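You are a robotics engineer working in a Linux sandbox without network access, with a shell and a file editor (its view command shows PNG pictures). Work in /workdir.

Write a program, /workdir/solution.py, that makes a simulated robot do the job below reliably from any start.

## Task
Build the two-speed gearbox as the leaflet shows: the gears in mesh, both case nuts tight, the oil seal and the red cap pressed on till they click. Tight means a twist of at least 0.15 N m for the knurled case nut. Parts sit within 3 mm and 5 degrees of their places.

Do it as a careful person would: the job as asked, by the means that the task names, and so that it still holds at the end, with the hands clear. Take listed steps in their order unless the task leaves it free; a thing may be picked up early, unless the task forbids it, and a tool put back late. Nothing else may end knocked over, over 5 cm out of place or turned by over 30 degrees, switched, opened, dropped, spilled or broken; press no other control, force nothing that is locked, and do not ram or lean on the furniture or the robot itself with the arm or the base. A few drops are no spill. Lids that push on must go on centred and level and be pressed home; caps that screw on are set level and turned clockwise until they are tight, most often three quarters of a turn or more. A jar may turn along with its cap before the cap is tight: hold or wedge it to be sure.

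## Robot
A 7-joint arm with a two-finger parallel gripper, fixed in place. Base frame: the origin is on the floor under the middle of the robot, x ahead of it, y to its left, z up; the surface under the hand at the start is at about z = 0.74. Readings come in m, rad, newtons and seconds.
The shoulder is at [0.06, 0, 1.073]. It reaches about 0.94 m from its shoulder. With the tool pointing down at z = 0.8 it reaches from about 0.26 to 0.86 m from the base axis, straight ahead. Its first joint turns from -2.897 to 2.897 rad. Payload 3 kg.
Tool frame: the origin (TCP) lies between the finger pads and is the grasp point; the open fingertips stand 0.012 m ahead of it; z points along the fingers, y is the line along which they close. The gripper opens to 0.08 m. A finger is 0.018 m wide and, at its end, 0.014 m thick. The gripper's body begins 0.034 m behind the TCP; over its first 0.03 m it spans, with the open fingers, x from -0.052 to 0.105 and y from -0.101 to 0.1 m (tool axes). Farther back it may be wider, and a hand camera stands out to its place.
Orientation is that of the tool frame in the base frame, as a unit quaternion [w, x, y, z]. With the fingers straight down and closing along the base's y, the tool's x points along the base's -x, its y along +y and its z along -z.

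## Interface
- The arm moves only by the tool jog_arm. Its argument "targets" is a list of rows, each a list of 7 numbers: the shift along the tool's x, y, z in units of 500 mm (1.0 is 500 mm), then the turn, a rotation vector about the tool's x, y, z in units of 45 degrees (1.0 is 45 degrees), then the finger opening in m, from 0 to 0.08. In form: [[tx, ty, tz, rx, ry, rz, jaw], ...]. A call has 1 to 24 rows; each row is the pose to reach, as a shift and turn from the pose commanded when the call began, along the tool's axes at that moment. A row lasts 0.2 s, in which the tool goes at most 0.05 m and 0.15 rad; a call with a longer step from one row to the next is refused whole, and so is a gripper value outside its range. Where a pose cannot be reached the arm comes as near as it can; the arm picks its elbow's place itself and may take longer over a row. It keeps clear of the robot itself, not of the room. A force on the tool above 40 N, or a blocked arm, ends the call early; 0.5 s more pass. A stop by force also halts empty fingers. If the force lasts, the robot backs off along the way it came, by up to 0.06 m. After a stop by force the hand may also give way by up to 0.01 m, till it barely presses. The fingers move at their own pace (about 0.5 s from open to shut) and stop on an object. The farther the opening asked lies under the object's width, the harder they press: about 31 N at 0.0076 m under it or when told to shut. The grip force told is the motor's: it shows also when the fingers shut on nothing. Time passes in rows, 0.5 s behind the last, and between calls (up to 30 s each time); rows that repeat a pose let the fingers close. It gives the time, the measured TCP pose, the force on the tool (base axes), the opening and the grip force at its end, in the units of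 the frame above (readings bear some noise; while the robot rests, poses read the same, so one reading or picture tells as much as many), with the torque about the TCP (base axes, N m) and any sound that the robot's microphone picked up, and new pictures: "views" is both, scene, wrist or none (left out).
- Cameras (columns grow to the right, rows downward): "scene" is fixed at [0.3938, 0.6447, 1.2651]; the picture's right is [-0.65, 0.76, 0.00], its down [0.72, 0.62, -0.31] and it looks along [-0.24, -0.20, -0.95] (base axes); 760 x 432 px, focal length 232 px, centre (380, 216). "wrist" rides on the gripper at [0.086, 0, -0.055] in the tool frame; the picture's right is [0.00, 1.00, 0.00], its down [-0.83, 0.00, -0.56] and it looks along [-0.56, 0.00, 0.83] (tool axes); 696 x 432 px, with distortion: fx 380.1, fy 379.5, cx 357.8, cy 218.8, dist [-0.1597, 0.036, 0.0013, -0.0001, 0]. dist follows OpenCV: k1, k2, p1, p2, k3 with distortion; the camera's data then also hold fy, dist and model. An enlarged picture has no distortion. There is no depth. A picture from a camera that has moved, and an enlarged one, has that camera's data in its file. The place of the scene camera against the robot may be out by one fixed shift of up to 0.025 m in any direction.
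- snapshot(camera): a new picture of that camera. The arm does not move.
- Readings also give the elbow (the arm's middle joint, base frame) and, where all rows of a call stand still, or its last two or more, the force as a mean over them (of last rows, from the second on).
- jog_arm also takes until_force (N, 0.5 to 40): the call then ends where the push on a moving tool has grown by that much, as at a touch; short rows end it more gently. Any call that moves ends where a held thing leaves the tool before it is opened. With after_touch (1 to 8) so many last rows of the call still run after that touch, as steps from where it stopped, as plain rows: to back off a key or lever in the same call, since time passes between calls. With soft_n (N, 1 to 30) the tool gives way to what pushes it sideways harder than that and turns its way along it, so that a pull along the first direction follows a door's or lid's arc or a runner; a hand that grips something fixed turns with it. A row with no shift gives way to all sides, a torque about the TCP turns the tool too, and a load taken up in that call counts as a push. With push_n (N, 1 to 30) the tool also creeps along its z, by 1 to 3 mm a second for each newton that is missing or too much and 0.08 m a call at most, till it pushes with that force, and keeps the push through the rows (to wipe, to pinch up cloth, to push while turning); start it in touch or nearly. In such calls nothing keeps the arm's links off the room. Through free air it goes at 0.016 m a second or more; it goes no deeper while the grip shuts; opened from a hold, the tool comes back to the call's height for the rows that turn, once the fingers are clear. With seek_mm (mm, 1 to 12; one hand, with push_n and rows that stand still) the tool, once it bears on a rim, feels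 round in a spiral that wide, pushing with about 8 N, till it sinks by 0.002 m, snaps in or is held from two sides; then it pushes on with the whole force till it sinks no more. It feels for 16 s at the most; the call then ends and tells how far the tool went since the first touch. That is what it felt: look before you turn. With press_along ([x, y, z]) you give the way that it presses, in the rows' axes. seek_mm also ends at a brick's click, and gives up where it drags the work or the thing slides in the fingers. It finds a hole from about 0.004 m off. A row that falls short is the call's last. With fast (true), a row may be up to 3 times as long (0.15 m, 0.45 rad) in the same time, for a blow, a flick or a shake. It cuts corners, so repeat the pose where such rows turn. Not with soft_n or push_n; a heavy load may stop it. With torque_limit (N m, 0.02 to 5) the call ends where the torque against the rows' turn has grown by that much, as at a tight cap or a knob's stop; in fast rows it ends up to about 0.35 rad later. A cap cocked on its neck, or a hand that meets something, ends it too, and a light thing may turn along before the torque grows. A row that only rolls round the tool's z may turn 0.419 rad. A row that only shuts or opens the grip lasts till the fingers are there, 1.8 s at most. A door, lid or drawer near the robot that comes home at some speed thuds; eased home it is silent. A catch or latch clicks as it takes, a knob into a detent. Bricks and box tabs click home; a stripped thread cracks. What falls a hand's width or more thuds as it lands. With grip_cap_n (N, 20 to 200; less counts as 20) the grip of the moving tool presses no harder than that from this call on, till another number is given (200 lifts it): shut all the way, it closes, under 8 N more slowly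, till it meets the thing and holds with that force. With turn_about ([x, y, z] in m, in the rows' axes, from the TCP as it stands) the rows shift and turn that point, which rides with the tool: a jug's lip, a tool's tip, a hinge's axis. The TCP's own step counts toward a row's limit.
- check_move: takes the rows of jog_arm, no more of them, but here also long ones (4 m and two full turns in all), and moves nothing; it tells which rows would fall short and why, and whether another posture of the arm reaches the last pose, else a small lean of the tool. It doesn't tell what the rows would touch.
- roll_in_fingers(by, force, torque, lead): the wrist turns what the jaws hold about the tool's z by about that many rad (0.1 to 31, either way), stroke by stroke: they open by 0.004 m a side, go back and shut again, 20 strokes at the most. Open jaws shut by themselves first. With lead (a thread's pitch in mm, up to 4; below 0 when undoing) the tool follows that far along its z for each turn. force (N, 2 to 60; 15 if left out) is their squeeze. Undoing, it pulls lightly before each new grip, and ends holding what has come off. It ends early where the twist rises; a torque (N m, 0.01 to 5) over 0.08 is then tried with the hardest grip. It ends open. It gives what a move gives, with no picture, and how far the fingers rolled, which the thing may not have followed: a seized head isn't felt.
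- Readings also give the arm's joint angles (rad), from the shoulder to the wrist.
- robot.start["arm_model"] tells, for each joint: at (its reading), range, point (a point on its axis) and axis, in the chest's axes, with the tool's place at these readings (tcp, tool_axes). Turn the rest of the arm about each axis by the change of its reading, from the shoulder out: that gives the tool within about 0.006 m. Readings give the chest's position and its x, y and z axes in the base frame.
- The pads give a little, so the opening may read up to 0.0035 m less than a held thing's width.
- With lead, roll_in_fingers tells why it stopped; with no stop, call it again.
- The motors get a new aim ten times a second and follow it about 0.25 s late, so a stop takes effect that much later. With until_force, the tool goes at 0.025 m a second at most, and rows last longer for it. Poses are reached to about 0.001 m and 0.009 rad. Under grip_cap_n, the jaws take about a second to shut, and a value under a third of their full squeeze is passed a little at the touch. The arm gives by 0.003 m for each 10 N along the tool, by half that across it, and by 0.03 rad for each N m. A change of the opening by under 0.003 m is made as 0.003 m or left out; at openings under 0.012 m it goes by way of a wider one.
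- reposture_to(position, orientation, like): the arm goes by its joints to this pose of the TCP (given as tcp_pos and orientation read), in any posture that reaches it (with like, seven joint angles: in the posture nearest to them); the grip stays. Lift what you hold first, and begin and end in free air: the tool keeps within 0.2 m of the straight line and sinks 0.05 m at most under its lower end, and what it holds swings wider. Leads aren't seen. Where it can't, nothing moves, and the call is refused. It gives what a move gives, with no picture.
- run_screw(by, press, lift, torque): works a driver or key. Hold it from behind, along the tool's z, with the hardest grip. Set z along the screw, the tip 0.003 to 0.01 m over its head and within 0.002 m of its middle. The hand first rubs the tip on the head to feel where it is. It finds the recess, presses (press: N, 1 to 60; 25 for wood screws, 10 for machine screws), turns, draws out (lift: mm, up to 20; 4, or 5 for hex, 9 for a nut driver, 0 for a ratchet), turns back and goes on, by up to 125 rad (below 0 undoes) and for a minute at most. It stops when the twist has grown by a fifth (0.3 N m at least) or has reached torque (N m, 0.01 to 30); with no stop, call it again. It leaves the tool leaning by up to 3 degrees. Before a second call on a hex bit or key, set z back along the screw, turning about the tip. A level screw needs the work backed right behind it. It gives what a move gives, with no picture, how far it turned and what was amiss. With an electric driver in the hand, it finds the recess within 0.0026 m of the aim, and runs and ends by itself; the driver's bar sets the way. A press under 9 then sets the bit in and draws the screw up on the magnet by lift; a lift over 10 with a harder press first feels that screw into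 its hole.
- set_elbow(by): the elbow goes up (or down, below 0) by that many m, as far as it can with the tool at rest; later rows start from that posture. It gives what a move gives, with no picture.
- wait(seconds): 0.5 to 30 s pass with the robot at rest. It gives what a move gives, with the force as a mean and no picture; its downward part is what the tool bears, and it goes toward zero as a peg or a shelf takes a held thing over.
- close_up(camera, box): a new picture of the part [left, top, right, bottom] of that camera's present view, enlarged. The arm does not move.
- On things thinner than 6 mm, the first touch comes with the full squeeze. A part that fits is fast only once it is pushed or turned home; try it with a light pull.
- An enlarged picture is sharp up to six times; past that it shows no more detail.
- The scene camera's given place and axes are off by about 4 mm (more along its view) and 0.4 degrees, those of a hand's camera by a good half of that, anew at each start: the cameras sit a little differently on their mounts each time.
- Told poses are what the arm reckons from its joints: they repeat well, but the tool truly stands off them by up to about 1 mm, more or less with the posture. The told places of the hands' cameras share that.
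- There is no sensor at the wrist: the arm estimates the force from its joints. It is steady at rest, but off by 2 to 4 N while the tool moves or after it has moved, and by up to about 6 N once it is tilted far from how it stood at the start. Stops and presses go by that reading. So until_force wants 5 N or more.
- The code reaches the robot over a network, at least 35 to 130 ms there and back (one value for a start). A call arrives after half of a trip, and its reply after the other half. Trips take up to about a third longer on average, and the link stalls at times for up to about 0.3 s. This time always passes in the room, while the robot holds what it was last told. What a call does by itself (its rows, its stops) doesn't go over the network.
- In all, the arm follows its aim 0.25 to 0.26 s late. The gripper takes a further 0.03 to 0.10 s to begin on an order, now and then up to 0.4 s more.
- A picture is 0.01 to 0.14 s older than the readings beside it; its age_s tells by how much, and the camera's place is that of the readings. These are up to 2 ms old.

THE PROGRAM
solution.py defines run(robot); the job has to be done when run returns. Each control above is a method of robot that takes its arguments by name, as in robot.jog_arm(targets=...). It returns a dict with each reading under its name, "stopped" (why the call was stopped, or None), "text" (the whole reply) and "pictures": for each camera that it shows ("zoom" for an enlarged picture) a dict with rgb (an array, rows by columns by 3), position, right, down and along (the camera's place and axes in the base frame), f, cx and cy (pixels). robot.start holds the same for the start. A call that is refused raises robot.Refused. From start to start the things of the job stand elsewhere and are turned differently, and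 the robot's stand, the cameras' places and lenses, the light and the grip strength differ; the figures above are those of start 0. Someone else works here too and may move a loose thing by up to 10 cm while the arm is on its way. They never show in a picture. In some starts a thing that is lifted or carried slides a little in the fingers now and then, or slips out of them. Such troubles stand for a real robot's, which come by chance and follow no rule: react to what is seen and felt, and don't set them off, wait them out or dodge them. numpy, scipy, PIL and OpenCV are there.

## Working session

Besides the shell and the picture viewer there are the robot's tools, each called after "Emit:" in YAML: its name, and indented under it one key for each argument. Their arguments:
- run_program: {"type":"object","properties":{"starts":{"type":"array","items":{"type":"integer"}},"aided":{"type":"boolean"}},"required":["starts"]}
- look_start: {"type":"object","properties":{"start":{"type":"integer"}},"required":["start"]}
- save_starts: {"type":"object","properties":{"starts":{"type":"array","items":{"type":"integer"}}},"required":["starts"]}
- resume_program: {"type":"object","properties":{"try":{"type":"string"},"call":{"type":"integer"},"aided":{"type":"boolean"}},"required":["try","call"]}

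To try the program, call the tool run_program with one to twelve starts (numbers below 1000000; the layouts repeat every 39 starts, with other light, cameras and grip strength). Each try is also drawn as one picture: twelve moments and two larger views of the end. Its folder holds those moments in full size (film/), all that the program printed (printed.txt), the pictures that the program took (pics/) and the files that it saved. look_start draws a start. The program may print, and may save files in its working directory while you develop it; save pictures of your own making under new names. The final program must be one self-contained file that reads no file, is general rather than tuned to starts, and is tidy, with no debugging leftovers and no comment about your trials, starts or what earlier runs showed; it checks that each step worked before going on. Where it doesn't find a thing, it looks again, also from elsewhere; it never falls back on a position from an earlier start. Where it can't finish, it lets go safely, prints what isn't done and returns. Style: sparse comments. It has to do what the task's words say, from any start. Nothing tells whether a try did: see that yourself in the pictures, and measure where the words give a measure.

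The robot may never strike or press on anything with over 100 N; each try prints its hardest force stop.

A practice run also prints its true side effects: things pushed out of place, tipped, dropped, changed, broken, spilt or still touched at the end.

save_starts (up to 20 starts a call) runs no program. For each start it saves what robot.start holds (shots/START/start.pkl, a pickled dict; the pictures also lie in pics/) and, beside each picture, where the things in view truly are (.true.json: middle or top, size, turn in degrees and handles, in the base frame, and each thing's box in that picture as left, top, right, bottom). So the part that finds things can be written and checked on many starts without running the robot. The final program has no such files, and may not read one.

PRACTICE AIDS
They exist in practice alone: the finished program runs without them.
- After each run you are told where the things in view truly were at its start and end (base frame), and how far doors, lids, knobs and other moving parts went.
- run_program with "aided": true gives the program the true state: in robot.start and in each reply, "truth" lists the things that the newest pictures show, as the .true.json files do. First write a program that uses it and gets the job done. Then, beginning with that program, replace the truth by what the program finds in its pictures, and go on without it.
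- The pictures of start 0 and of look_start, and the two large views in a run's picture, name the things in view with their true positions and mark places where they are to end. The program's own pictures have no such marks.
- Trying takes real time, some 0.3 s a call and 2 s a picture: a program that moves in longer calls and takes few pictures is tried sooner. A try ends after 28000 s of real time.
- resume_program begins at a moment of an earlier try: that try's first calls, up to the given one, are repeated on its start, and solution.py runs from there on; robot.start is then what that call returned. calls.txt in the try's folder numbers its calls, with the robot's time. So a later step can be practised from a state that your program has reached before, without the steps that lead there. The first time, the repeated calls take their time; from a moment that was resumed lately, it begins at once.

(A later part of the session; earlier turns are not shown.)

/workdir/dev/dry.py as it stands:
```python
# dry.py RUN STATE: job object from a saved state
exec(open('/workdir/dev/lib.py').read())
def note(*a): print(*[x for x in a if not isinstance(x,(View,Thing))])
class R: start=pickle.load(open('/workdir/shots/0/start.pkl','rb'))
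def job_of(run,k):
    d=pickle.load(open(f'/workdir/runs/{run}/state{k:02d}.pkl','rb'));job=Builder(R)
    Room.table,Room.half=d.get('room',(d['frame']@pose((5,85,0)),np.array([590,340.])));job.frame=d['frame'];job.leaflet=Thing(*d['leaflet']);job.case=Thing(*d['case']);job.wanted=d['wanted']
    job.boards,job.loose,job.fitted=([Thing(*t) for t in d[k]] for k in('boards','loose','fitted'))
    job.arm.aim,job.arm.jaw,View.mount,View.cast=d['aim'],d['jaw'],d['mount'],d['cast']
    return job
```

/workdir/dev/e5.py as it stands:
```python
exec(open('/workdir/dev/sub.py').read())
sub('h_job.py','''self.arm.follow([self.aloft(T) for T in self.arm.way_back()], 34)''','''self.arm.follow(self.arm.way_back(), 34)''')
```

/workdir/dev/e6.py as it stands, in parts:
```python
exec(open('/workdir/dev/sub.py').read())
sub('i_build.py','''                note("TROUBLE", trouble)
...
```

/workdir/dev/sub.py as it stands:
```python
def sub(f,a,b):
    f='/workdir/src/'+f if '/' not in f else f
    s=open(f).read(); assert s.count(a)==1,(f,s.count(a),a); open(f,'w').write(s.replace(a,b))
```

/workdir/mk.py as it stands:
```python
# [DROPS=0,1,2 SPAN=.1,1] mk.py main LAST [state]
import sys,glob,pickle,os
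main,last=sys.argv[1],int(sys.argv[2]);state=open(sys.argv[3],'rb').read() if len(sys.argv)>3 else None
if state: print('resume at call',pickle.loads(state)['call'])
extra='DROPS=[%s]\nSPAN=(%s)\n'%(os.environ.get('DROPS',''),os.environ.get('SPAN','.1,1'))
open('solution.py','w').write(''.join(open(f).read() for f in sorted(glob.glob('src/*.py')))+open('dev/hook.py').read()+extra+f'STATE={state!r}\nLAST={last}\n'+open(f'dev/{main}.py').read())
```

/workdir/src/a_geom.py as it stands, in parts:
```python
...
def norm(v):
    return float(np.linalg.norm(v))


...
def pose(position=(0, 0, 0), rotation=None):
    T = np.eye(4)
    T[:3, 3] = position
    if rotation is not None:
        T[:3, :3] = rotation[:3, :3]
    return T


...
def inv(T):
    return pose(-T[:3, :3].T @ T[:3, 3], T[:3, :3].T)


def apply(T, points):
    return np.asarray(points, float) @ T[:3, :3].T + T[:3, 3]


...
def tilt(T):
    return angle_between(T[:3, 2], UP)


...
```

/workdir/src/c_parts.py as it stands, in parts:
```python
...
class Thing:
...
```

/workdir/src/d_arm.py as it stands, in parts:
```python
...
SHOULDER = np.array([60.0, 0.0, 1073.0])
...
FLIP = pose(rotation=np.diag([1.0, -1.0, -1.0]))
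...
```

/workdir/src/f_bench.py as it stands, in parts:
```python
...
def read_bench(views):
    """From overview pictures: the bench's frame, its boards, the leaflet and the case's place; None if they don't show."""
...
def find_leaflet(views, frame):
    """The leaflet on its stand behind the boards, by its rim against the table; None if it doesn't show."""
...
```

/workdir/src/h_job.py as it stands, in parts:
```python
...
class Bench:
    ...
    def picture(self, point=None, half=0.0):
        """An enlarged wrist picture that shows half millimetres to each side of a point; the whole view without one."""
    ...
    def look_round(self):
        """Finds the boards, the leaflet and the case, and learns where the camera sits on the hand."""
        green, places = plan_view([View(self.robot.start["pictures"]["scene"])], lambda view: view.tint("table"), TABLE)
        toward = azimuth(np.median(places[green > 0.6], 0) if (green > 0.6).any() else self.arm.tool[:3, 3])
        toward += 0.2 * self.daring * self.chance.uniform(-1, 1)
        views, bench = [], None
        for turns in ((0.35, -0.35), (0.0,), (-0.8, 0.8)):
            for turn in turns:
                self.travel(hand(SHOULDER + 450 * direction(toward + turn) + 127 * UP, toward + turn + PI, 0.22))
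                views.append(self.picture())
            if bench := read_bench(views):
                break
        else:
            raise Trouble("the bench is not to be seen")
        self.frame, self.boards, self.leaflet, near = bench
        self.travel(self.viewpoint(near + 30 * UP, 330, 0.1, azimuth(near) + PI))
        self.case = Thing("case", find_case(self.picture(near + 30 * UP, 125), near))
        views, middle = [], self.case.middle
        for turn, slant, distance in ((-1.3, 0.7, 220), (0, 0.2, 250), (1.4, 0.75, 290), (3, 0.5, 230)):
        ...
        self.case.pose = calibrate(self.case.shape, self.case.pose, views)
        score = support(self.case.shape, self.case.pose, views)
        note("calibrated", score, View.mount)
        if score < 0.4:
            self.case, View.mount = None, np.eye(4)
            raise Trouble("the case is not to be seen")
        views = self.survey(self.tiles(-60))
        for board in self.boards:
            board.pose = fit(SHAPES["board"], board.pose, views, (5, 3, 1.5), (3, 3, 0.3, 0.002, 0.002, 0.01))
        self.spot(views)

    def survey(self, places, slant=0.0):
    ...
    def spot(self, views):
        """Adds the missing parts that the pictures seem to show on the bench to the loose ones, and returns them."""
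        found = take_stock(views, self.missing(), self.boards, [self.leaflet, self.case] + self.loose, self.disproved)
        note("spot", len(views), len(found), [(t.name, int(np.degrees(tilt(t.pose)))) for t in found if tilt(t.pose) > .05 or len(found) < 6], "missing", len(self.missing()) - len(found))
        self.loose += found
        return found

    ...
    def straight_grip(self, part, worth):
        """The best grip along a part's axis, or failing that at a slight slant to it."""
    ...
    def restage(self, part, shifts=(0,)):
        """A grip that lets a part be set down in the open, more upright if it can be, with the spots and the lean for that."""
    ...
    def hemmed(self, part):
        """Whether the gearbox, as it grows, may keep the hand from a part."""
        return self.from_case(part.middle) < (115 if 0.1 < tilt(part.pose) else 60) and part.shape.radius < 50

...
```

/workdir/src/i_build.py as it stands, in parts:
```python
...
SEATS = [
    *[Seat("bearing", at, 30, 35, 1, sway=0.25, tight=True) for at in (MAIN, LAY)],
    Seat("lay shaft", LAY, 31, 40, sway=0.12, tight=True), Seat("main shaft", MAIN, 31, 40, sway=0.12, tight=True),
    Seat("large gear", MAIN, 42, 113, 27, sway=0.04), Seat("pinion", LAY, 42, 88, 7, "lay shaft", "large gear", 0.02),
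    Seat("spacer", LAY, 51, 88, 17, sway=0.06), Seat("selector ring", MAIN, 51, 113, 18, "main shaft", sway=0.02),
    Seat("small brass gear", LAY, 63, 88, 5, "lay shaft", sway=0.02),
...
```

View /workdir/v/m.png

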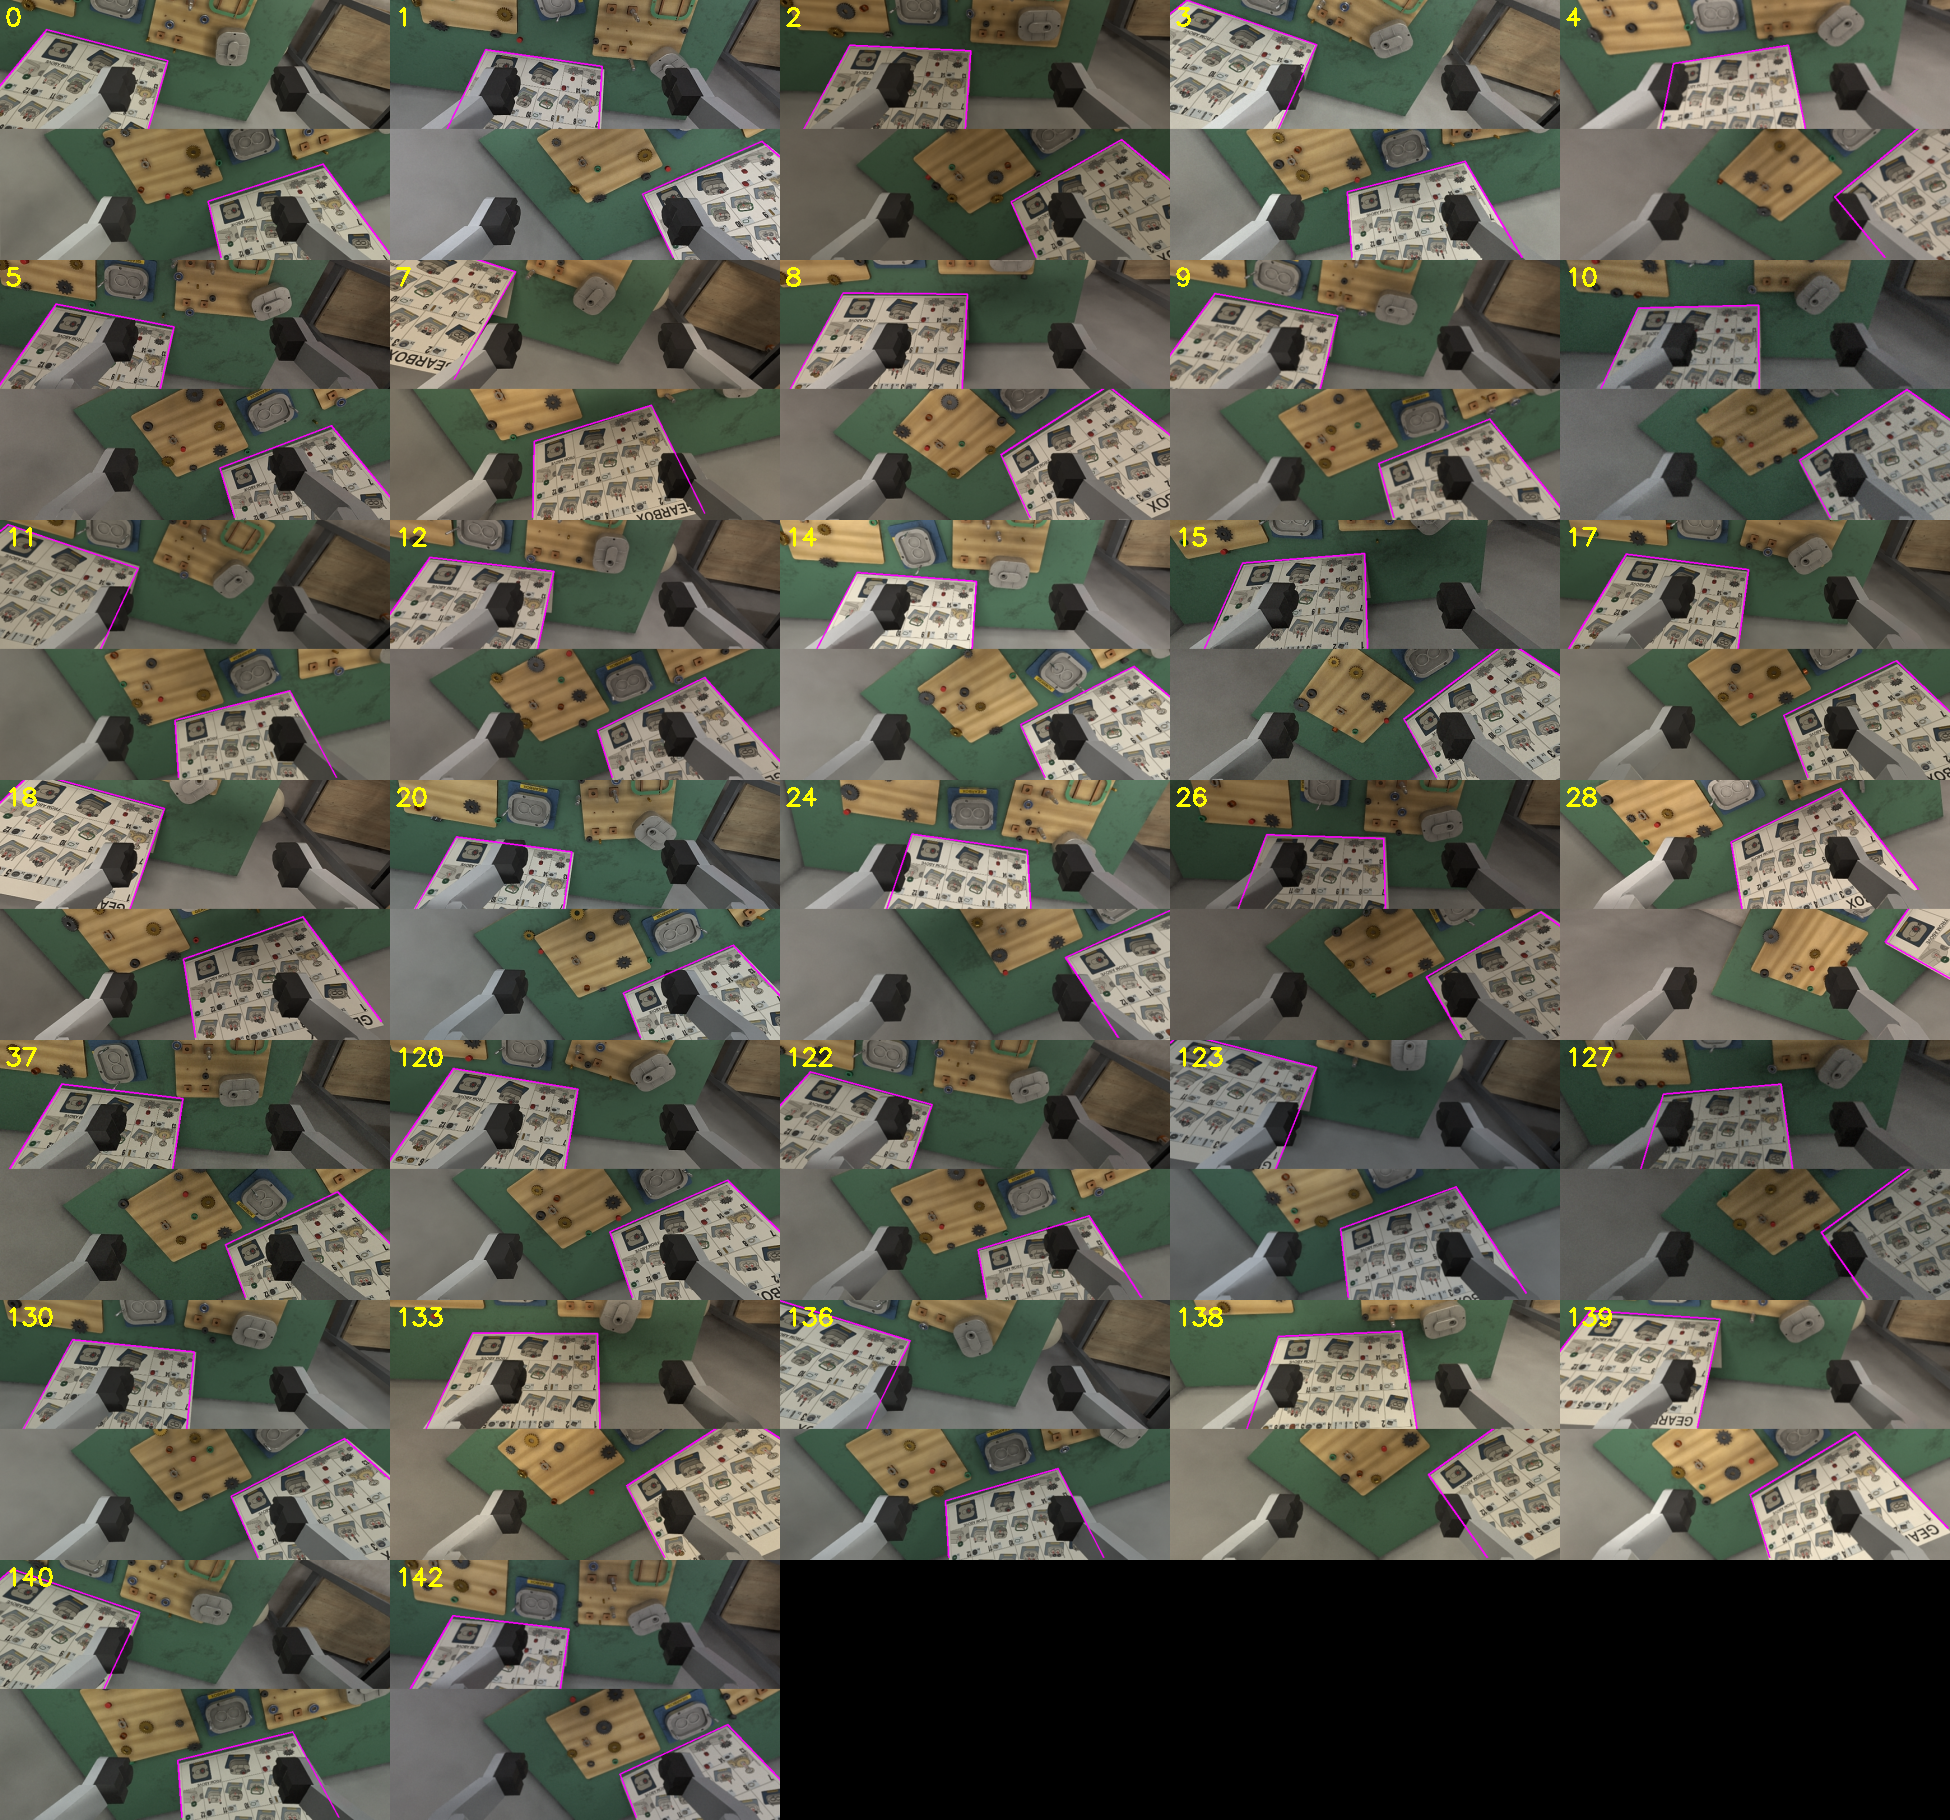

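```bash
cd /workdir; cat > /tmp/p.py <<'E'
exec(open('/workdir/dev/sub.py').read())
sub('h_job.py','''        views, bench = [], None
''','''        overview, bench = [], None
''')
sub('h_job.py','''                views.append(self.picture())
            if bench := read_bench(views):''','''                overview.append(self.picture())
            if bench := read_bench(overview):''')
sub('h_job.py','''0.002, 0.002, 0.01))
        self.spot(views)''','''0.002, 0.002, 0.01))
        self.leaflet = find_leaflet(overview + views, self.frame) or self.leaflet
        self.spot(views)''')
E
python3 /tmp/p.py; python3 mk.py main1 0
```

```text
(no output)
```

Emit:
run_program:
  starts: [19,25,27,29,30,31,32,33,34,35,36,38]

```text
start 19: the program ran to its end; ended at 57 s after 34 calls; force stops 0; side effects: none; picture: runs/052_start19/film.png
truly, at the start (base frame, m): gearbox case middle [0.244, 0.585, 0.787], turned -5.0 degrees; ball bearing middle [0.067, 0.397, 0.754], turned 63.0 degrees; ball bearing middle [0.076, 0.661, 0.751], turned -56.0 degrees; long main shaft middle [0.005, 0.475, 0.791], turned -7.0 degrees; short lay shaft middle [0.107, 0.376, 0.768], turned 82.0 degrees; large gear middle [0.455, 0.364, 0.753], turned 66.0 degrees; small pinion middle [0.553, 0.372, 0.753], turned 123.0 degrees; black selector ring middle [0.615, 0.554, 0.755], turned 70.0 degrees; bronze spacer middle [0.451, 0.545, 0.755], turned -75.0 degrees; large brass gear middle [0.525, 0.633, 0.753], turned 143.0 degrees; small brass gear middle [0.517, 0.443, 0.753], turned -140.0 degrees; thrust washer middle [0.62, 0.495, 0.758], turned 3.0 degrees; brass dowel middle [0.102, 0.585, 0.76], turned -101.0 degrees; brass dowel middle [-0.007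, 0.522, 0.76], turned 168.0 degrees; green case gasket middle [-0.115, 0.452, 0.758], turned -7.0 degrees; gearbox cover middle [-0.089, 0.649, 0.773], turned 125.0 degrees
truly, at the end (base frame, m): gearbox case middle [0.244, 0.585, 0.787], turned -5.0 degrees; ball bearing middle [0.067, 0.397, 0.754], turned 63.0 degrees; ball bearing middle [0.076, 0.661, 0.751], turned -56.0 degrees; long main shaft middle [0.005, 0.475, 0.791], turned -7.0 degrees; short lay shaft middle [0.107, 0.376, 0.768], turned 82.0 degrees; large gear middle [0.455, 0.364, 0.753], turned 66.0 degrees; small pinion middle [0.553, 0.372, 0.753], turned 123.0 degrees; black selector ring middle [0.615, 0.554, 0.755], turned 70.0 degrees; bronze spacer middle [0.451, 0.545, 0.755], turned -75.0 degrees; large brass gear middle [0.525, 0.633, 0.753], turned 143.0 degrees; small brass gear middle [0.517, 0.443, 0.753], turned -140.0 degrees; thrust washer middle [0.62, 0.495, 0.758], turned 3.0 degrees; green case gasket middle [-0.115, 0.452, 0.758], turned -7.0 degrees; gearbox cover middle [-0.089, 0.649, 0.773], turned 125.0 degrees; chain sprocket middle [0.654, 0.656, 0.751], turned -25.0 degrees; knurled case nut middle [-0.13, 0.348, 0.746], turned 98.0 degrees
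34 ==== state 0 bearing t=57 cpu=25 | 0 troubles

start 25: the program ran to its end; ended at 54 s after 34 calls; force stops 0; side effects: none; picture: runs/052_start25/film.png
truly, at the start (base frame, m): gearbox case middle [0.606, 0.454, 0.787], turned -46.0 degrees; ball bearing middle [0.383, 0.46, 0.754], turned 25.0 degrees; ball bearing middle [0.358, 0.41, 0.754], turned 49.0 degrees; long main shaft middle [0.362, 0.533, 0.791], turned -39.0 degrees; short lay shaft middle [0.421, 0.625, 0.777], turned -114.0 degrees; large gear middle [0.705, 0.206, 0.753], turned 149.0 degrees; small pinion middle [0.865, 0.202, 0.753], turned 97.0 degrees; black selector ring middle [0.66, 0.129, 0.755], turned -124.0 degrees; bronze spacer middle [0.705, 0.341, 0.755], turned 11.0 degrees; large brass gear middle [0.773, 0.265, 0.753], turned 140.0 degrees; small brass gear middle [0.836, 0.125, 0.753], turned -44.0 degrees; thrust washer middle [0.777, 0.164, 0.758], turned -48.0 degrees; brass dowel middle [0.427, 0.58, 0.76], turned 143.0 degrees; brass dowel middle [0.487, 0.646, 0.76], turned 87.0 degrees; green case gasket middle [0.247, 0.577, 0.758], turned -39.0 degrees; gearbox cover middle [0.34, 0.718, 0.773], turned -7.0 degrees
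truly, at the end (base frame, m): gearbox case middle [0.606, 0.454, 0.787], turned -46.0 degrees; ball bearing middle [0.383, 0.46, 0.754], turned 25.0 degrees; ball bearing middle [0.358, 0.41, 0.754], turned 49.0 degrees; long main shaft middle [0.362, 0.533, 0.791], turned -39.0 degrees; short lay shaft middle [0.421, 0.625, 0.777], turned -114.0 degrees; large gear middle [0.705, 0.206, 0.753], turned 149.0 degrees; small pinion middle [0.865, 0.202, 0.753], turned 97.0 degrees; black selector ring middle [0.66, 0.129, 0.755], turned -124.0 degrees; bronze spacer middle [0.705, 0.341, 0.755], turned 11.0 degrees; large brass gear middle [0.773, 0.265, 0.753], turned 140.0 degrees; small brass gear middle [0.836, 0.125, 0.753], turned -44.0 degrees; thrust washer middle [0.777, 0.164, 0.758], turned -48.0 degrees; green case gasket middle [0.247, 0.577, 0.758], turned -39.0 degrees; chain sprocket middle [0.58, 0.208, 0.753], turned -10.0 degrees; knurled case nut middle [0.563, 0.608, 0.75], turned -107.0 degrees; knurled case nut middle [0.503, 0.544, 0.755], turned -20.0 degrees
34 ==== state 0 bearing t=54 cpu=27 | 0 troubles

start 27: the program ran to its end; ended at 56 s after 34 calls; force stops 0; side effects: none; picture: runs/052_start27/film.png
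truly, at the start (base frame, m): gearbox case middle [0.553, 0.324, 0.787], turned -47.0 degrees; ball bearing middle [0.278, 0.42, 0.754], turned -174.0 degrees; ball bearing middle [0.438, 0.427, 0.752], turned 38.0 degrees; long main shaft middle [0.349, 0.496, 0.791], turned -51.0 degrees; short lay shaft middle [0.481, 0.471, 0.777], turned -56.0 degrees; large gear middle [0.774, 0.182, 0.753], turned -135.0 degrees; small pinion middle [0.823, 0.269, 0.753], turned -176.0 degrees; black selector ring middle [0.663, 0.085, 0.755], turned -79.0 degrees; bronze spacer middle [0.806, 0.031, 0.755], turned 40.0 degrees; large brass gear middle [0.86, 0.064, 0.753], turned -55.0 degrees; small brass gear middle [0.759, -0.021, 0.753], turned 125.0 degrees; thrust washer middle [0.79, 0.093, 0.758], turned -43.0 degrees; brass dowel middle [0.388, 0.523, 0.76], turned 175.0 degrees; brass dowel middle [0.412, 0.471, 0.76], turned 69.0 degrees; green case gasket middle [0.247, 0.564, 0.758], turned -51.0 degrees; gearbox cover middle [0.413, 0.682, 0.773], turned -21.0 degrees
truly, at the end (base frame, m): gearbox case middle [0.553, 0.324, 0.787], turned -47.0 degrees; ball bearing middle [0.278, 0.42, 0.754], turned -174.0 degrees; ball bearing middle [0.438, 0.427, 0.752], turned 38.0 degrees; long main shaft middle [0.349, 0.496, 0.791], turned -51.0 degrees; short lay shaft middle [0.481, 0.471, 0.777], turned -56.0 degrees; large gear middle [0.774, 0.182, 0.753], turned -135.0 degrees; small pinion middle [0.823, 0.269, 0.753], turned -176.0 degrees; black selector ring middle [0.663, 0.085, 0.755], turned -79.0 degrees; bronze spacer middle [0.806, 0.031, 0.755], turned 40.0 degrees; large brass gear middle [0.86, 0.064, 0.753], turned -55.0 degrees; small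 brass gear middle [0.759, -0.021, 0.753], turned 125.0 degrees; thrust washer middle [0.79, 0.093, 0.758], turned -43.0 degrees; green case gasket middle [0.247, 0.564, 0.758], turned -51.0 degrees; gearbox cover middle [0.413, 0.682, 0.773], turned -21.0 degrees; chain sprocket middle [0.705, 0.139, 0.753], turned 155.0 degrees; knurled case nut middle [0.548, 0.563, 0.751], turned 130.0 degrees
34 ==== state 0 bearing t=56 cpu=26 | 0 troubles

start 29: the program ran to its end; ended at 57 s after 34 calls; force stops 0; side effects: none; picture: runs/052_start29/film.png
truly, at the start (base frame, m): gearbox case middle [0.243, 0.587, 0.787], turned -83.0 degrees; ball bearing middle [0.055, 0.418, 0.754], turned 127.0 degrees; ball bearing middle [0.145, 0.406, 0.745], turned -5.0 degrees; long main shaft middle [0.016, 0.531, 0.791], turned -5.0 degrees; short lay shaft middle [0.054, 0.656, 0.777], turned 83.0 degrees; large gear middle [0.37, 0.432, 0.753], turned 120.0 degrees; small pinion middle [0.422, 0.545, 0.753], turned -67.0 degrees; black selector ring middle [0.626, 0.62, 0.755], turned -20.0 degrees; bronze spacer middle [0.449, 0.641, 0.755], turned 82.0 degrees; large brass gear middle [0.378, 0.632, 0.753], turned 59.0 degrees; small brass gear middle [0.664, 0.562, 0.753], turned -18.0 degrees; thrust washer middle [0.588, 0.56, 0.758], turned 0.0 degrees; green case gasket middle [-0.104, 0.504, 0.758], turned -5.0 degrees; gearbox cover middle [-0.161, 0.72, 0.77], turned -34.0 degrees; chain sprocket middle [0.519, 0.72, 0.751], turned -11.0 degrees; knurled case nut middle [0.12, 0.617, 0.755], turned 122.0 degrees
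truly, at the end (base frame, m): gearbox case middle [0.243, 0.587, 0.787], turned -83.0 degrees; ball bearing middle [0.055, 0.418, 0.754], turned 127.0 degrees; ball bearing middle [0.145, 0.406, 0.745], turned -5.0 degrees; long main shaft middle [0.016, 0.531, 0.791], turned -5.0 degrees; short lay shaft middle [0.054, 0.656, 0.777], turned 83.0 degrees; large gear middle [0.37, 0.432, 0.753], turned 120.0 degrees; small pinion middle [0.422, 0.545, 0.753], turned -67.0 degrees; black selector ring middle [0.626, 0.62, 0.755], turned -20.0 degrees; bronze spacer middle [0.449, 0.641, 0.755], turned 82.0 degrees; large brass gear middle [0.378, 0.632, 0.753], turned 59.0 degrees; small brass gear middle [0.664, 0.562, 0.753], turned -18.0 degrees; thrust washer middle [0.588, 0.56, 0.758], turned 0.0 degrees; green case gasket middle [-0.104, 0.504, 0.758], turned -5.0 degrees; gearbox cover middle [-0.161, 0.72, 0.77], turned -34.0 degrees; chain sprocket middle [0.519, 0.72, 0.751], turned -11.0 degrees; knurled case nut middle [0.12, 0.617, 0.755], turned 122.0 degrees
34 ==== state 0 bearing t=56 cpu=43 | 0 troubles

start 30: the program ran to its end; ended at 61 s after 36 calls; force stops 0; side effects: none; picture: runs/052_start30/film.png
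truly, at the start (base frame, m): gearbox case middle [0.571, -0.092, 0.787], turned -169.0 degrees; ball bearing middle [0.391, 0.101, 0.754], turned -179.0 degrees; ball bearing middle [0.603, 0.174, 0.754], turned 84.0 degrees; long main shaft middle [0.479, 0.136, 0.791], turned -85.0 degrees; short lay shaft middle [0.48, 0.105, 0.777], turned 98.0 degrees; large gear middle [0.364, -0.26, 0.753], turned -122.0 degrees; small pinion middle [0.563, -0.348, 0.753], turned 171.0 degrees; black selector ring middle [0.574, -0.429, 0.755], turned 39.0 degrees; bronze spacer middle [0.499, -0.499, 0.755], turned 122.0 degrees; large brass gear middle [0.636, -0.253, 0.753], turned 17.0 degrees; small brass gear middle [0.479, -0.347, 0.753], turned 18.0 degrees; thrust washer middle [0.509, -0.457, 0.758], turned -87.0 degrees; brass dowel middle [0.593, 0.116, 0.76], turned 25.0 degrees; brass dowel middle [0.486, 0.171, 0.76], turned -17.0 degrees; green case gasket middle [0.431, 0.25, 0.758], turned -85.0 degrees; gearbox cover middle [0.634, 0.276, 0.773], turned 92.0 degrees
truly, at the end (base frame, m): gearbox case middle [0.571, -0.092, 0.787], turned -169.0 degrees; ball bearing middle [0.391, 0.101, 0.754], turned -179.0 degrees; ball bearing middle [0.603, 0.174, 0.754], turned 84.0 degrees; long main shaft middle [0.479, 0.136, 0.791], turned -85.0 degrees; short lay shaft middle [0.48, 0.105, 0.777], turned 98.0 degrees; large gear middle [0.364, -0.26, 0.753], turned -122.0 degrees; small pinion middle [0.563, -0.348, 0.753], turned 171.0 degrees; black selector ring middle [0.574, -0.429, 0.755], turned 39.0 degrees; bronze spacer middle [0.499, -0.499, 0.755], turned 122.0 degrees; large brass gear middle [0.636, -0.253, 0.753], turned 17.0 degrees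; small brass gear middle [0.479, -0.347, 0.753], turned 18.0 degrees; thrust washer middle [0.509, -0.457, 0.758], turned -87.0 degrees; green case gasket middle [0.431, 0.25, 0.758], turned -85.0 degrees; gearbox cover middle [0.634, 0.276, 0.773], turned 92.0 degrees; chain sprocket middle [0.403, -0.495, 0.753], turned -131.0 degrees; knurled case nut middle [0.515, 0.311, 0.755], turned -97.0 degrees
36 ==== state 0 bearing t=61 cpu=19 | 0 troubles

start 31: the program ran to its end; ended at 91 s after 44 calls; force stops 0; side effects: none; picture: runs/052_start31/film.png
truly, at the start (base frame, m): gearbox case middle [0.591, -0.293, 0.787], turned 83.0 degrees; ball bearing middle [0.41, -0.083, 0.754], turned -90.0 degrees; ball bearing middle [0.372, -0.141, 0.754], turned 24.0 degrees; long main shaft middle [0.48, -0.083, 0.791], turned -90.0 degrees; short lay shaft middle [0.59, 0.12, 0.768], turned 178.0 degrees; large gear middle [0.461, -0.488, 0.753], turned 132.0 degrees; small pinion middle [0.429, -0.587, 0.753], turned 36.0 degrees; large brass gear middle [0.546, -0.459, 0.753], turned -63.0 degrees; small brass gear middle [0.484, -0.57, 0.753], turned 88.0 degrees; thrust washer middle [0.508, -0.631, 0.758], turned -87.0 degrees; brass dowel middle [0.66, -0.171, 0.76], turned 109.0 degrees; green case gasket middle [0.443, 0.034, 0.758], turned -90.0 degrees; gearbox cover middle [0.612, 0.033, 0.773], turned -177.0 degrees; chain sprocket middle [0.638, -0.462, 0.753], turned -23.0 degrees; knurled case nut middle [0.601, -0.075, 0.755], turned 28.0 degrees; green oil seal middle [0.551, -0.537, 0.753], turned -57.0 degrees
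truly, at the end (base frame, m): gearbox case middle [0.591, -0.293, 0.787], turned 83.0 degrees; ball bearing middle [0.41, -0.083, 0.754], turned -90.0 degrees; ball bearing middle [0.372, -0.141, 0.754], turned 24.0 degrees; long main shaft middle [0.48, -0.083, 0.791], turned -90.0 degrees; short lay shaft middle [0.59, 0.12, 0.768], turned 178.0 degrees; large gear middle [0.461, -0.488, 0.753], turned 132.0 degrees; small pinion middle [0.429, -0.587, 0.753], turned 36.0 degrees; black selector ring middle [0.566, -0.688, 0.755], turned 156.0 degrees; bronze spacer middle [0.482, -0.683, 0.755], turned 44.0 degrees; large brass gear middle [0.546, -0.459, 0.753], turned -63.0 degrees; small brass gear middle [0.484, -0.57, 0.753], turned 88.0 degrees; thrust washer middle [0.508, -0.631, 0.758], turned -87.0 degrees; green case gasket middle [0.443, 0.034, 0.758], turned -90.0 degrees; gearbox cover middle [0.612, 0.033, 0.773], turned -177.0 degrees; chain sprocket middle [0.638, -0.462, 0.753], turned -23.0 degrees; knurled case nut middle [0.601, -0.075, 0.755], turned 28.0 degrees
44 ==== state 0 bearing t=91 cpu=50 | 0 troubles

start 32: the program ran to its end; ended at 54 s after 34 calls; force stops 0; side effects: none; picture: runs/052_start32/film.png
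truly, at the start (base frame, m): gearbox case middle [0.608, -0.157, 0.787], turned 2.0 degrees; ball bearing middle [0.706, 0.112, 0.754], turned 162.0 degrees; ball bearing middle [0.764, 0.126, 0.754], turned -45.0 degrees; long main shaft middle [0.58, 0.067, 0.791], turned -90.0 degrees; short lay shaft middle [0.775, 0.052, 0.768], turned 148.0 degrees; large gear middle [0.512, -0.468, 0.753], turned -23.0 degrees; small pinion middle [0.604, -0.27, 0.753], turned -160.0 degrees; black selector ring middle [0.67, -0.56, 0.755], turned -147.0 degrees; bronze spacer middle [0.661, -0.411, 0.755], turned 119.0 degrees; large brass gear middle [0.601, -0.338, 0.753], turned -154.0 degrees; small brass gear middle [0.531, -0.33, 0.753], turned -139.0 degrees; thrust washer middle [0.61, -0.488, 0.758], turned -90.0 degrees; brass dowel middle [0.613, -0.009, 0.76], turned -80.0 degrees; brass dowel middle [0.532, 0.007, 0.76], turned 162.0 degrees; green case gasket middle [0.543, 0.184, 0.758], turned -90.0 degrees; gearbox cover middle [0.681, 0.26, 0.773], turned -170.0 degrees
truly, at the end (base frame, m): gearbox case middle [0.608, -0.157, 0.787], turned 2.0 degrees; ball bearing middle [0.706, 0.112, 0.754], turned 162.0 degrees; ball bearing middle [0.764, 0.126, 0.754], turned -45.0 degrees; long main shaft middle [0.58, 0.067, 0.791], turned -90.0 degrees; short lay shaft middle [0.775, 0.052, 0.768], turned 148.0 degrees; large gear middle [0.512, -0.468, 0.753], turned -23.0 degrees; small pinion middle [0.604, -0.27, 0.753], turned -160.0 degrees; black selector ring middle [0.67, -0.56, 0.755], turned -147.0 degrees; bronze spacer middle [0.661, -0.411, 0.755], turned 119.0 degrees; large brass gear middle [0.601, -0.338, 0.753], turned -154.0 degrees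; small brass gear middle [0.531, -0.33, 0.753], turned -139.0 degrees; thrust washer middle [0.61, -0.488, 0.758], turned -90.0 degrees; brass dowel middle [0.532, 0.007, 0.76], turned 162.0 degrees; green case gasket middle [0.543, 0.184, 0.758], turned -90.0 degrees; gearbox cover middle [0.681, 0.26, 0.773], turned -170.0 degrees; chain sprocket middle [0.751, -0.368, 0.753], turned 131.0 degrees
34 ==== state 0 bearing t=54 cpu=23 | 0 troubles

start 33: the program ran to its end; ended at 85 s after 44 calls; force stops 0; side effects: none; picture: runs/052_start33/film.png
truly, at the start (base frame, m): gearbox case middle [0.614, 0.325, 0.787], turned -37.0 degrees; ball bearing middle [0.519, 0.473, 0.754], turned -10.0 degrees; ball bearing middle [0.436, 0.336, 0.754], turned -21.0 degrees; long main shaft middle [0.404, 0.443, 0.791], turned -50.0 degrees; short lay shaft middle [0.336, 0.628, 0.777], turned 170.0 degrees; large gear middle [0.6, 0.114, 0.753], turned 96.0 degrees; small pinion middle [0.698, 0.068, 0.753], turned 85.0 degrees; black selector ring middle [0.866, 0.011, 0.755], turned 179.0 degrees; bronze spacer middle [0.754, -0.057, 0.755], turned 134.0 degrees; large brass gear middle [0.697, 0.185, 0.753], turned -12.0 degrees; small brass gear middle [0.826, -0.056, 0.753], turned -65.0 degrees; thrust washer middle [0.825, 0.052, 0.758], turned -43.0 degrees; brass dowel middle [0.489, 0.545, 0.76], turned 7.0 degrees; green case gasket middle [0.3, 0.509, 0.758], turned -50.0 degrees; gearbox cover middle [0.454, 0.641, 0.773], turned -141.0 degrees; chain sprocket middle [0.857, 0.214, 0.753], turned 30.0 degrees
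truly, at the end (base frame, m): gearbox case middle [0.614, 0.325, 0.787], turned -37.0 degrees; ball bearing middle [0.519, 0.473, 0.754], turned -10.0 degrees; ball bearing middle [0.436, 0.336, 0.754], turned -21.0 degrees; long main shaft middle [0.404, 0.443, 0.791], turned -50.0 degrees; short lay shaft middle [0.336, 0.628, 0.777], turned 170.0 degrees; large gear middle [0.6, 0.114, 0.753], turned 96.0 degrees; small pinion middle [0.698, 0.068, 0.753], turned 85.0 degrees; black selector ring middle [0.866, 0.011, 0.755], turned 179.0 degrees; large brass gear middle [0.697, 0.185, 0.753], turned -12.0 degrees; small brass gear middle [0.826, -0.056, 0.753], turned -65.0 degrees; thrust washer middle [0.825, 0.052, 0.758], turned -43.0 degrees; brass dowel middle [0.489, 0.545, 0.76], turned 7.0 degrees; green case gasket middle [0.3, 0.509, 0.758], turned -50.0 degrees; gearbox cover middle [0.454, 0.641, 0.773], turned -141.0 degrees; chain sprocket middle [0.857, 0.214, 0.753], turned 30.0 degrees; knurled case nut middle [0.389, 0.257, 0.746], turned 46.0 degrees
44 ==== state 0 bearing t=85 cpu=37 | 0 troubles

start 34: the program ran to its end; ended at 55 s after 34 calls; force stops 0; side effects: none; picture: runs/052_start34/film.png
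truly, at the start (base frame, m): gearbox case middle [0.549, -0.216, 0.787], turned -88.0 degrees; ball bearing middle [0.49, -0.091, 0.753], turned 159.0 degrees; ball bearing middle [0.389, 0.034, 0.754], turned 81.0 degrees; long main shaft middle [0.48, 0.017, 0.791], turned -90.0 degrees; short lay shaft middle [0.663, -0.056, 0.777], turned 124.0 degrees; large gear middle [0.359, -0.309, 0.75], turned -21.0 degrees; small pinion middle [0.369, -0.495, 0.753], turned -84.0 degrees; black selector ring middle [0.482, -0.356, 0.755], turned 111.0 degrees; bronze spacer middle [0.673, -0.551, 0.751], turned 24.0 degrees; large brass gear middle [0.632, -0.604, 0.753], turned 1.0 degrees; small brass gear middle [0.534, -0.593, 0.753], turned 52.0 degrees; thrust washer middle [0.51, -0.538, 0.758], turned -90.0 degrees; brass dowel middle [0.45, 0.02, 0.76], turned 79.0 degrees; brass dowel middle [0.412, -0.094, 0.751], turned 100.0 degrees; green case gasket middle [0.443, 0.134, 0.758], turned -90.0 degrees; gearbox cover middle [0.67, 0.142, 0.772], turned -113.0 degrees
truly, at the end (base frame, m): gearbox case middle [0.549, -0.216, 0.787], turned -88.0 degrees; ball bearing middle [0.49, -0.091, 0.753], turned 159.0 degrees; ball bearing middle [0.389, 0.034, 0.754], turned 81.0 degrees; long main shaft middle [0.48, 0.017, 0.791], turned -90.0 degrees; short lay shaft middle [0.663, -0.056, 0.777], turned 124.0 degrees; large gear middle [0.359, -0.309, 0.75], turned -21.0 degrees; small pinion middle [0.369, -0.495, 0.753], turned -84.0 degrees; black selector ring middle [0.482, -0.356, 0.755], turned 111.0 degrees; bronze spacer middle [0.673, -0.551, 0.751], turned 24.0 degrees; large brass gear middle [0.632, -0.604, 0.753], turned 1.0 degrees;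 small brass gear middle [0.534, -0.593, 0.753], turned 52.0 degrees; thrust washer middle [0.51, -0.538, 0.758], turned -90.0 degrees; green case gasket middle [0.443, 0.134, 0.758], turned -90.0 degrees; gearbox cover middle [0.67, 0.142, 0.772], turned -113.0 degrees; chain sprocket middle [0.591, -0.414, 0.753], turned 42.0 degrees; knurled case nut middle [0.357, 0.101, 0.748], turned -11.0 degrees
34 ==== state 0 bearing t=55 cpu=29 | 0 troubles

start 35: the program ran to its end; ended at 71 s after 42 calls; force stops 0; side effects: none; picture: runs/052_start35/film.png
truly, at the start (base frame, m): gearbox case middle [0.205, 0.581, 0.787], turned -1.0 degrees; ball bearing middle [-0.031, 0.409, 0.754], turned -85.0 degrees; ball bearing middle [-0.004, 0.462, 0.754], turned -106.0 degrees; long main shaft middle [-0.035, 0.523, 0.791], turned 1.0 degrees; short lay shaft middle [0.078, 0.562, 0.768], turned 2.0 degrees; large gear middle [0.556, 0.474, 0.753], turned 0.0 degrees; small pinion middle [0.616, 0.62, 0.753], turned -55.0 degrees; black selector ring middle [0.451, 0.445, 0.755], turned -140.0 degrees; bronze spacer middle [0.309, 0.422, 0.75], turned -90.0 degrees; large brass gear middle [0.366, 0.458, 0.753], turned -51.0 degrees; small brass gear middle [0.449, 0.599, 0.753], turned 53.0 degrees; thrust washer middle [0.538, 0.56, 0.758], turned 0.0 degrees; brass dowel middle [0.042, 0.488, 0.76], turned 166.0 degrees; brass dowel middle [-0.006, 0.637, 0.76], turned -16.0 degrees; green case gasket middle [-0.151, 0.485, 0.758], turned 1.0 degrees; gearbox cover middle [-0.179, 0.717, 0.771], turned 131.0 degrees
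truly, at the end (base frame, m): gearbox case middle [0.205, 0.581, 0.787], turned -1.0 degrees; ball bearing middle [-0.031, 0.409, 0.754], turned -85.0 degrees; ball bearing middle [-0.004, 0.462, 0.754], turned -106.0 degrees; long main shaft middle [-0.035, 0.523, 0.791], turned 1.0 degrees; short lay shaft middle [0.078, 0.562, 0.768], turned 2.0 degrees; large gear middle [0.556, 0.474, 0.753], turned 0.0 degrees; small pinion middle [0.616, 0.62, 0.753], turned -55.0 degrees; black selector ring middle [0.451, 0.445, 0.755], turned -140.0 degrees; bronze spacer middle [0.309, 0.422, 0.75], turned -90.0 degrees; large brass gear middle [0.366, 0.458, 0.753], turned -51.0 degrees; small brass gear middle [0.449, 0.599, 0.753], turned 53.0 degrees; thrust washer middle [0.538, 0.56, 0.758], turned 0.0 degrees; green case gasket middle [-0.151, 0.485, 0.758], turned 1.0 degrees; gearbox cover middle [-0.179, 0.717, 0.771], turned 131.0 degrees; chain sprocket middle [0.523, 0.72, 0.751], turned 159.0 degrees; knurled case nut middle [-0.105, 0.583, 0.755], turned -62.0 degrees
42 ==== state 0 bearing t=71 cpu=26 | 0 troubles

start 36: the program ran to its end; ended at 57 s after 34 calls; force stops 0; side effects: none; picture: runs/052_start36/film.png
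truly, at the start (base frame, m): gearbox case middle [0.555, -0.103, 0.787], turned -90.0 degrees; ball bearing middle [0.448, 0.042, 0.754], turned 44.0 degrees; ball bearing middle [0.564, 0.158, 0.754], turned -135.0 degrees; long main shaft middle [0.5, 0.132, 0.791], turned -89.0 degrees; short lay shaft middle [0.418, 0.135, 0.777], turned 23.0 degrees; large gear middle [0.46, -0.252, 0.753], turned -62.0 degrees; small pinion middle [0.61, -0.289, 0.753], turned 155.0 degrees; black selector ring middle [0.355, -0.253, 0.753], turned -19.0 degrees; bronze spacer middle [0.429, -0.468, 0.755], turned 61.0 degrees; large brass gear middle [0.486, -0.346, 0.753], turned 115.0 degrees; small brass gear middle [0.559, -0.454, 0.753], turned -121.0 degrees; thrust washer middle [0.475, -0.449, 0.758], turned -99.0 degrees; brass dowel middle [0.56, 0.107, 0.76], turned -114.0 degrees; brass dowel middle [0.478, 0.103, 0.76], turned -71.0 degrees; green case gasket middle [0.462, 0.249, 0.758], turned -89.0 degrees; gearbox cover middle [0.661, 0.317, 0.77], turned 160.0 degrees
truly, at the end (base frame, m): gearbox case middle [0.555, -0.103, 0.787], turned -90.0 degrees; ball bearing middle [0.448, 0.042, 0.754], turned 44.0 degrees; ball bearing middle [0.564, 0.158, 0.754], turned -135.0 degrees; long main shaft middle [0.5, 0.132, 0.791], turned -89.0 degrees; short lay shaft middle [0.418, 0.135, 0.777], turned 23.0 degrees; large gear middle [0.46, -0.252, 0.753], turned -62.0 degrees; small pinion middle [0.61, -0.289, 0.753], turned 155.0 degrees; black selector ring middle [0.355, -0.253, 0.753], turned -19.0 degrees; bronze spacer middle [0.429, -0.468, 0.755], turned 61.0 degrees; large brass gear middle [0.486, -0.346, 0.753], turned 115.0 degrees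; small brass gear middle [0.559, -0.454, 0.753], turned -121.0 degrees; thrust washer middle [0.475, -0.449, 0.758], turned -99.0 degrees; green case gasket middle [0.462, 0.249, 0.758], turned -89.0 degrees; gearbox cover middle [0.661, 0.317, 0.77], turned 160.0 degrees; chain sprocket middle [0.598, -0.359, 0.753], turned -144.0 degrees; knurled case nut middle [0.377, 0.11, 0.749], turned 80.0 degrees
34 ==== state 0 bearing t=57 cpu=30 | 0 troubles

start 38: the program ran to its end; ended at 55 s after 34 calls; force stops 0; side effects: none; picture: runs/052_start38/film.png
truly, at the start (base frame, m): gearbox case middle [0.561, 0.351, 0.787], turned -50.0 degrees; ball bearing middle [0.278, 0.368, 0.751], turned -171.0 degrees; ball bearing middle [0.334, 0.325, 0.754], turned 171.0 degrees; long main shaft middle [0.363, 0.457, 0.791], turned -45.0 degrees; short lay shaft middle [0.442, 0.462, 0.777], turned -20.0 degrees; large gear middle [0.538, 0.11, 0.752], turned 81.0 degrees; small pinion middle [0.631, 0.158, 0.753], turned -119.0 degrees; black selector ring middle [0.735, -0.058, 0.755], turned -28.0 degrees; bronze spacer middle [0.852, 0.035, 0.75], turned 112.0 degrees; large brass gear middle [0.646, 0.245, 0.753], turned 79.0 degrees; small brass gear middle [0.74, 0.15, 0.753], turned 28.0 degrees; thrust washer middle [0.776, 0.086, 0.758], turned -45.0 degrees; brass dowel middle [0.378, 0.702, 0.76], turned -45.0 degrees; brass dowel middle [0.324, 0.468, 0.76], turned 45.0 degrees; green case gasket middle [0.254, 0.514, 0.758], turned -45.0 degrees; gearbox cover middle [0.358, 0.618, 0.773], turned -45.0 degrees
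truly, at the end (base frame, m): gearbox case middle [0.561, 0.351, 0.787], turned -50.0 degrees; ball bearing middle [0.278, 0.368, 0.751], turned -171.0 degrees; ball bearing middle [0.334, 0.325, 0.754], turned 171.0 degrees; long main shaft middle [0.363, 0.457, 0.791], turned -45.0 degrees; short lay shaft middle [0.442, 0.462, 0.777], turned -20.0 degrees; large gear middle [0.538, 0.11, 0.752], turned 81.0 degrees; small pinion middle [0.631, 0.158, 0.753], turned -119.0 degrees; black selector ring middle [0.735, -0.058, 0.755], turned -28.0 degrees; bronze spacer middle [0.852, 0.035, 0.75], turned 112.0 degrees; large brass gear middle [0.646, 0.245, 0.753], turned 79.0 degrees; small brass gear middle [0.74, 0.15, 0.753], turned 28.0 degrees; thrust washer middle [0.776, 0.086, 0.758], turned -45.0 degrees; brass dowel middle [0.378, 0.702, 0.76], turned -45.0 degrees; green case gasket middle [0.254, 0.514, 0.758], turned -45.0 degrees; gearbox cover middle [0.358, 0.618, 0.773], turned -45.0 degrees; chain sprocket middle [0.862, 0.139, 0.753], turned 19.0 degrees
34 ==== state 0 bearing t=55 cpu=29 | 0 troubles
```

```bash
cd /workdir; grep -h "spot" runs/052_start*/lines.txt | cut -c1-200; cat > dev/audit.py <<'E'
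exec(open('/workdir/dev/dry.py').read())
def note(*a): pass
for run in sys.argv[1:]:
    job=job_of(run,0);out=[]
    hem=[t for t in job.loose if job.hemmed(t)]
    order=hem+[t for s in dict.fromkeys(s.name for s in SEATS) for t in job.loose if t.name==s and t not in hem]
    for t in order:
        t0=time.time();how=None
        if t.name=='nut' and job.case.name=='case' and t not in hem: job.case=Thing('closed case',job.case.pose)
        if t in hem or not job.straight_grip(t,lambda g:(0,None)):
            old=t.pose
            for how,f in(('restage',job.restage),('askew',job.askew),('shift',lambda p:job.restage(p,(-6.5,6.5))),('PUSH',job.way_out),('SHOVE',job.way_to_make_room),('NONE',lambda p:1)):
                if r:=f(t):break
            d=''
            if how in('restage','askew','shift'): d='%.0f'%np.degrees(tilt(t.pose@r[0].local@FLIP))+'>lean%.1f'%r[1][1]
            if how=='PUSH': d=str(np.round(apply(inv(job.frame),r[-1][:3,3])-apply(inv(job.frame),r[0][:3,3]))[:2])
            out.append('%s%s r%.0f t%.0f %s %s'%('*'*(t in hem),t.name,norm((t.middle-SHOULDER)[:2]),np.degrees(tilt(t.pose)),how,d))
        job.loose.remove(t)
    print(run,'; '.join(out),flush=True)
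E
(python3 dev/audit.py 052_start{19,25,27,29,30,31} > /tmp/a0 2>&1 &  python3 dev/audit.py 052_start{32,33,34,35,36,38} > /tmp/a1 2>&1; wait); cat /tmp/a0 /tmp/a1
```

```text
34 spot 10 20 [('sprocket', 19)] missing 0
34 spot 10 20 [('nut', 53), ('pinion', 14)] missing 0
34 spot 10 20 [('bearing', 20), ('nut', 88), ('gasket', 3)] missing 0
34 spot 10 20 [('dowel', 89), ('sprocket', 19), ('gasket', 4)] missing 0
36 spot 10 20 [] missing 0
44 spot 10 19 [('large gear', 10), ('pinion', 17), ('gasket', 3)] missing 1
34 spot 10 20 [('nut', 21), ('gasket', 4)] missing 0
44 spot 10 20 [('dowel', 87), ('nut', 6), ('gasket', 3)] missing 0
34 spot 10 19 [('cover', 8), ('bearing', 36), ('spacer', 35), ('nut', 26), ('large gear', 11)] missing 1
42 spot 10 20 [('cover', 6), ('cap', 179), ('spacer', 28), ('sprocket', 23)] missing 0
34 spot 10 20 [('cover', 5), ('selector ring', 31), ('pinion', 12), ('nut', 48), ('gasket', 3)] missing 0
34 spot 10 20 [('large gear', 16), ('bearing', 24), ('spacer', 26), ('nut', 24), ('gasket', 3)] missing 0
052_start19 sprocket r885 t20 PUSH [-20.  43.]
052_start25 *nut r790 t53 restage 12>lean0.3; pinion r829 t14 PUSH [-44. -17.]
052_start27 *bearing r571 t21 restage 7>lean0.0; large brass gear r803 t0 restage 10>lean0.0; nut r745 t89 restage 1>lean1.6
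052_start29 lay shaft r656 t0 restage 35>lean0.0; selector ring r839 t0 restage 20>lean0.0; dowel r418 t90 restage 30>lean0.1; sprocket r853 t19 restage 26>lean0.2
052_start30 
052_start31 large gear r633 t11 shift 4>lean0.0; pinion r692 t17 restage 2>lean0.0; selector ring r854 t0 restage 35>lean0.0
052_start32 *nut r625 t22 restage 15>lean0.0
052_start33 *dowel r670 t88 restage 2>lean1.6; seal r872 t0 restage 40>lean0.0; sprocket r826 t0 restage 20>lean0.0
052_start34 *bearing r439 t37 restage 12>lean0.0; spacer r824 t35 restage 25>lean0.4; large brass gear r832 t0 restage 20>lean0.0; nut r314 t27 restage 9>lean0.0
052_start35 *cap r699 t180 restage 0>lean3.1; pinion r832 t0 PUSH [ 0. 27.]; sprocket r855 t23 restage 33>lean0.2
052_start36 *nut r485 t0 restage 0>lean0.0; *cap r534 t0 restage 15>lean0.0; pinion r622 t12 PUSH [  3. -47.]; nut r336 t49 restage 9>lean0.0
052_start38 spacer r795 t26 restage 9>lean0.0; nut r734 t25 restage 14>lean0.0; sprocket r815 t0 restage 15>lean0.0
```

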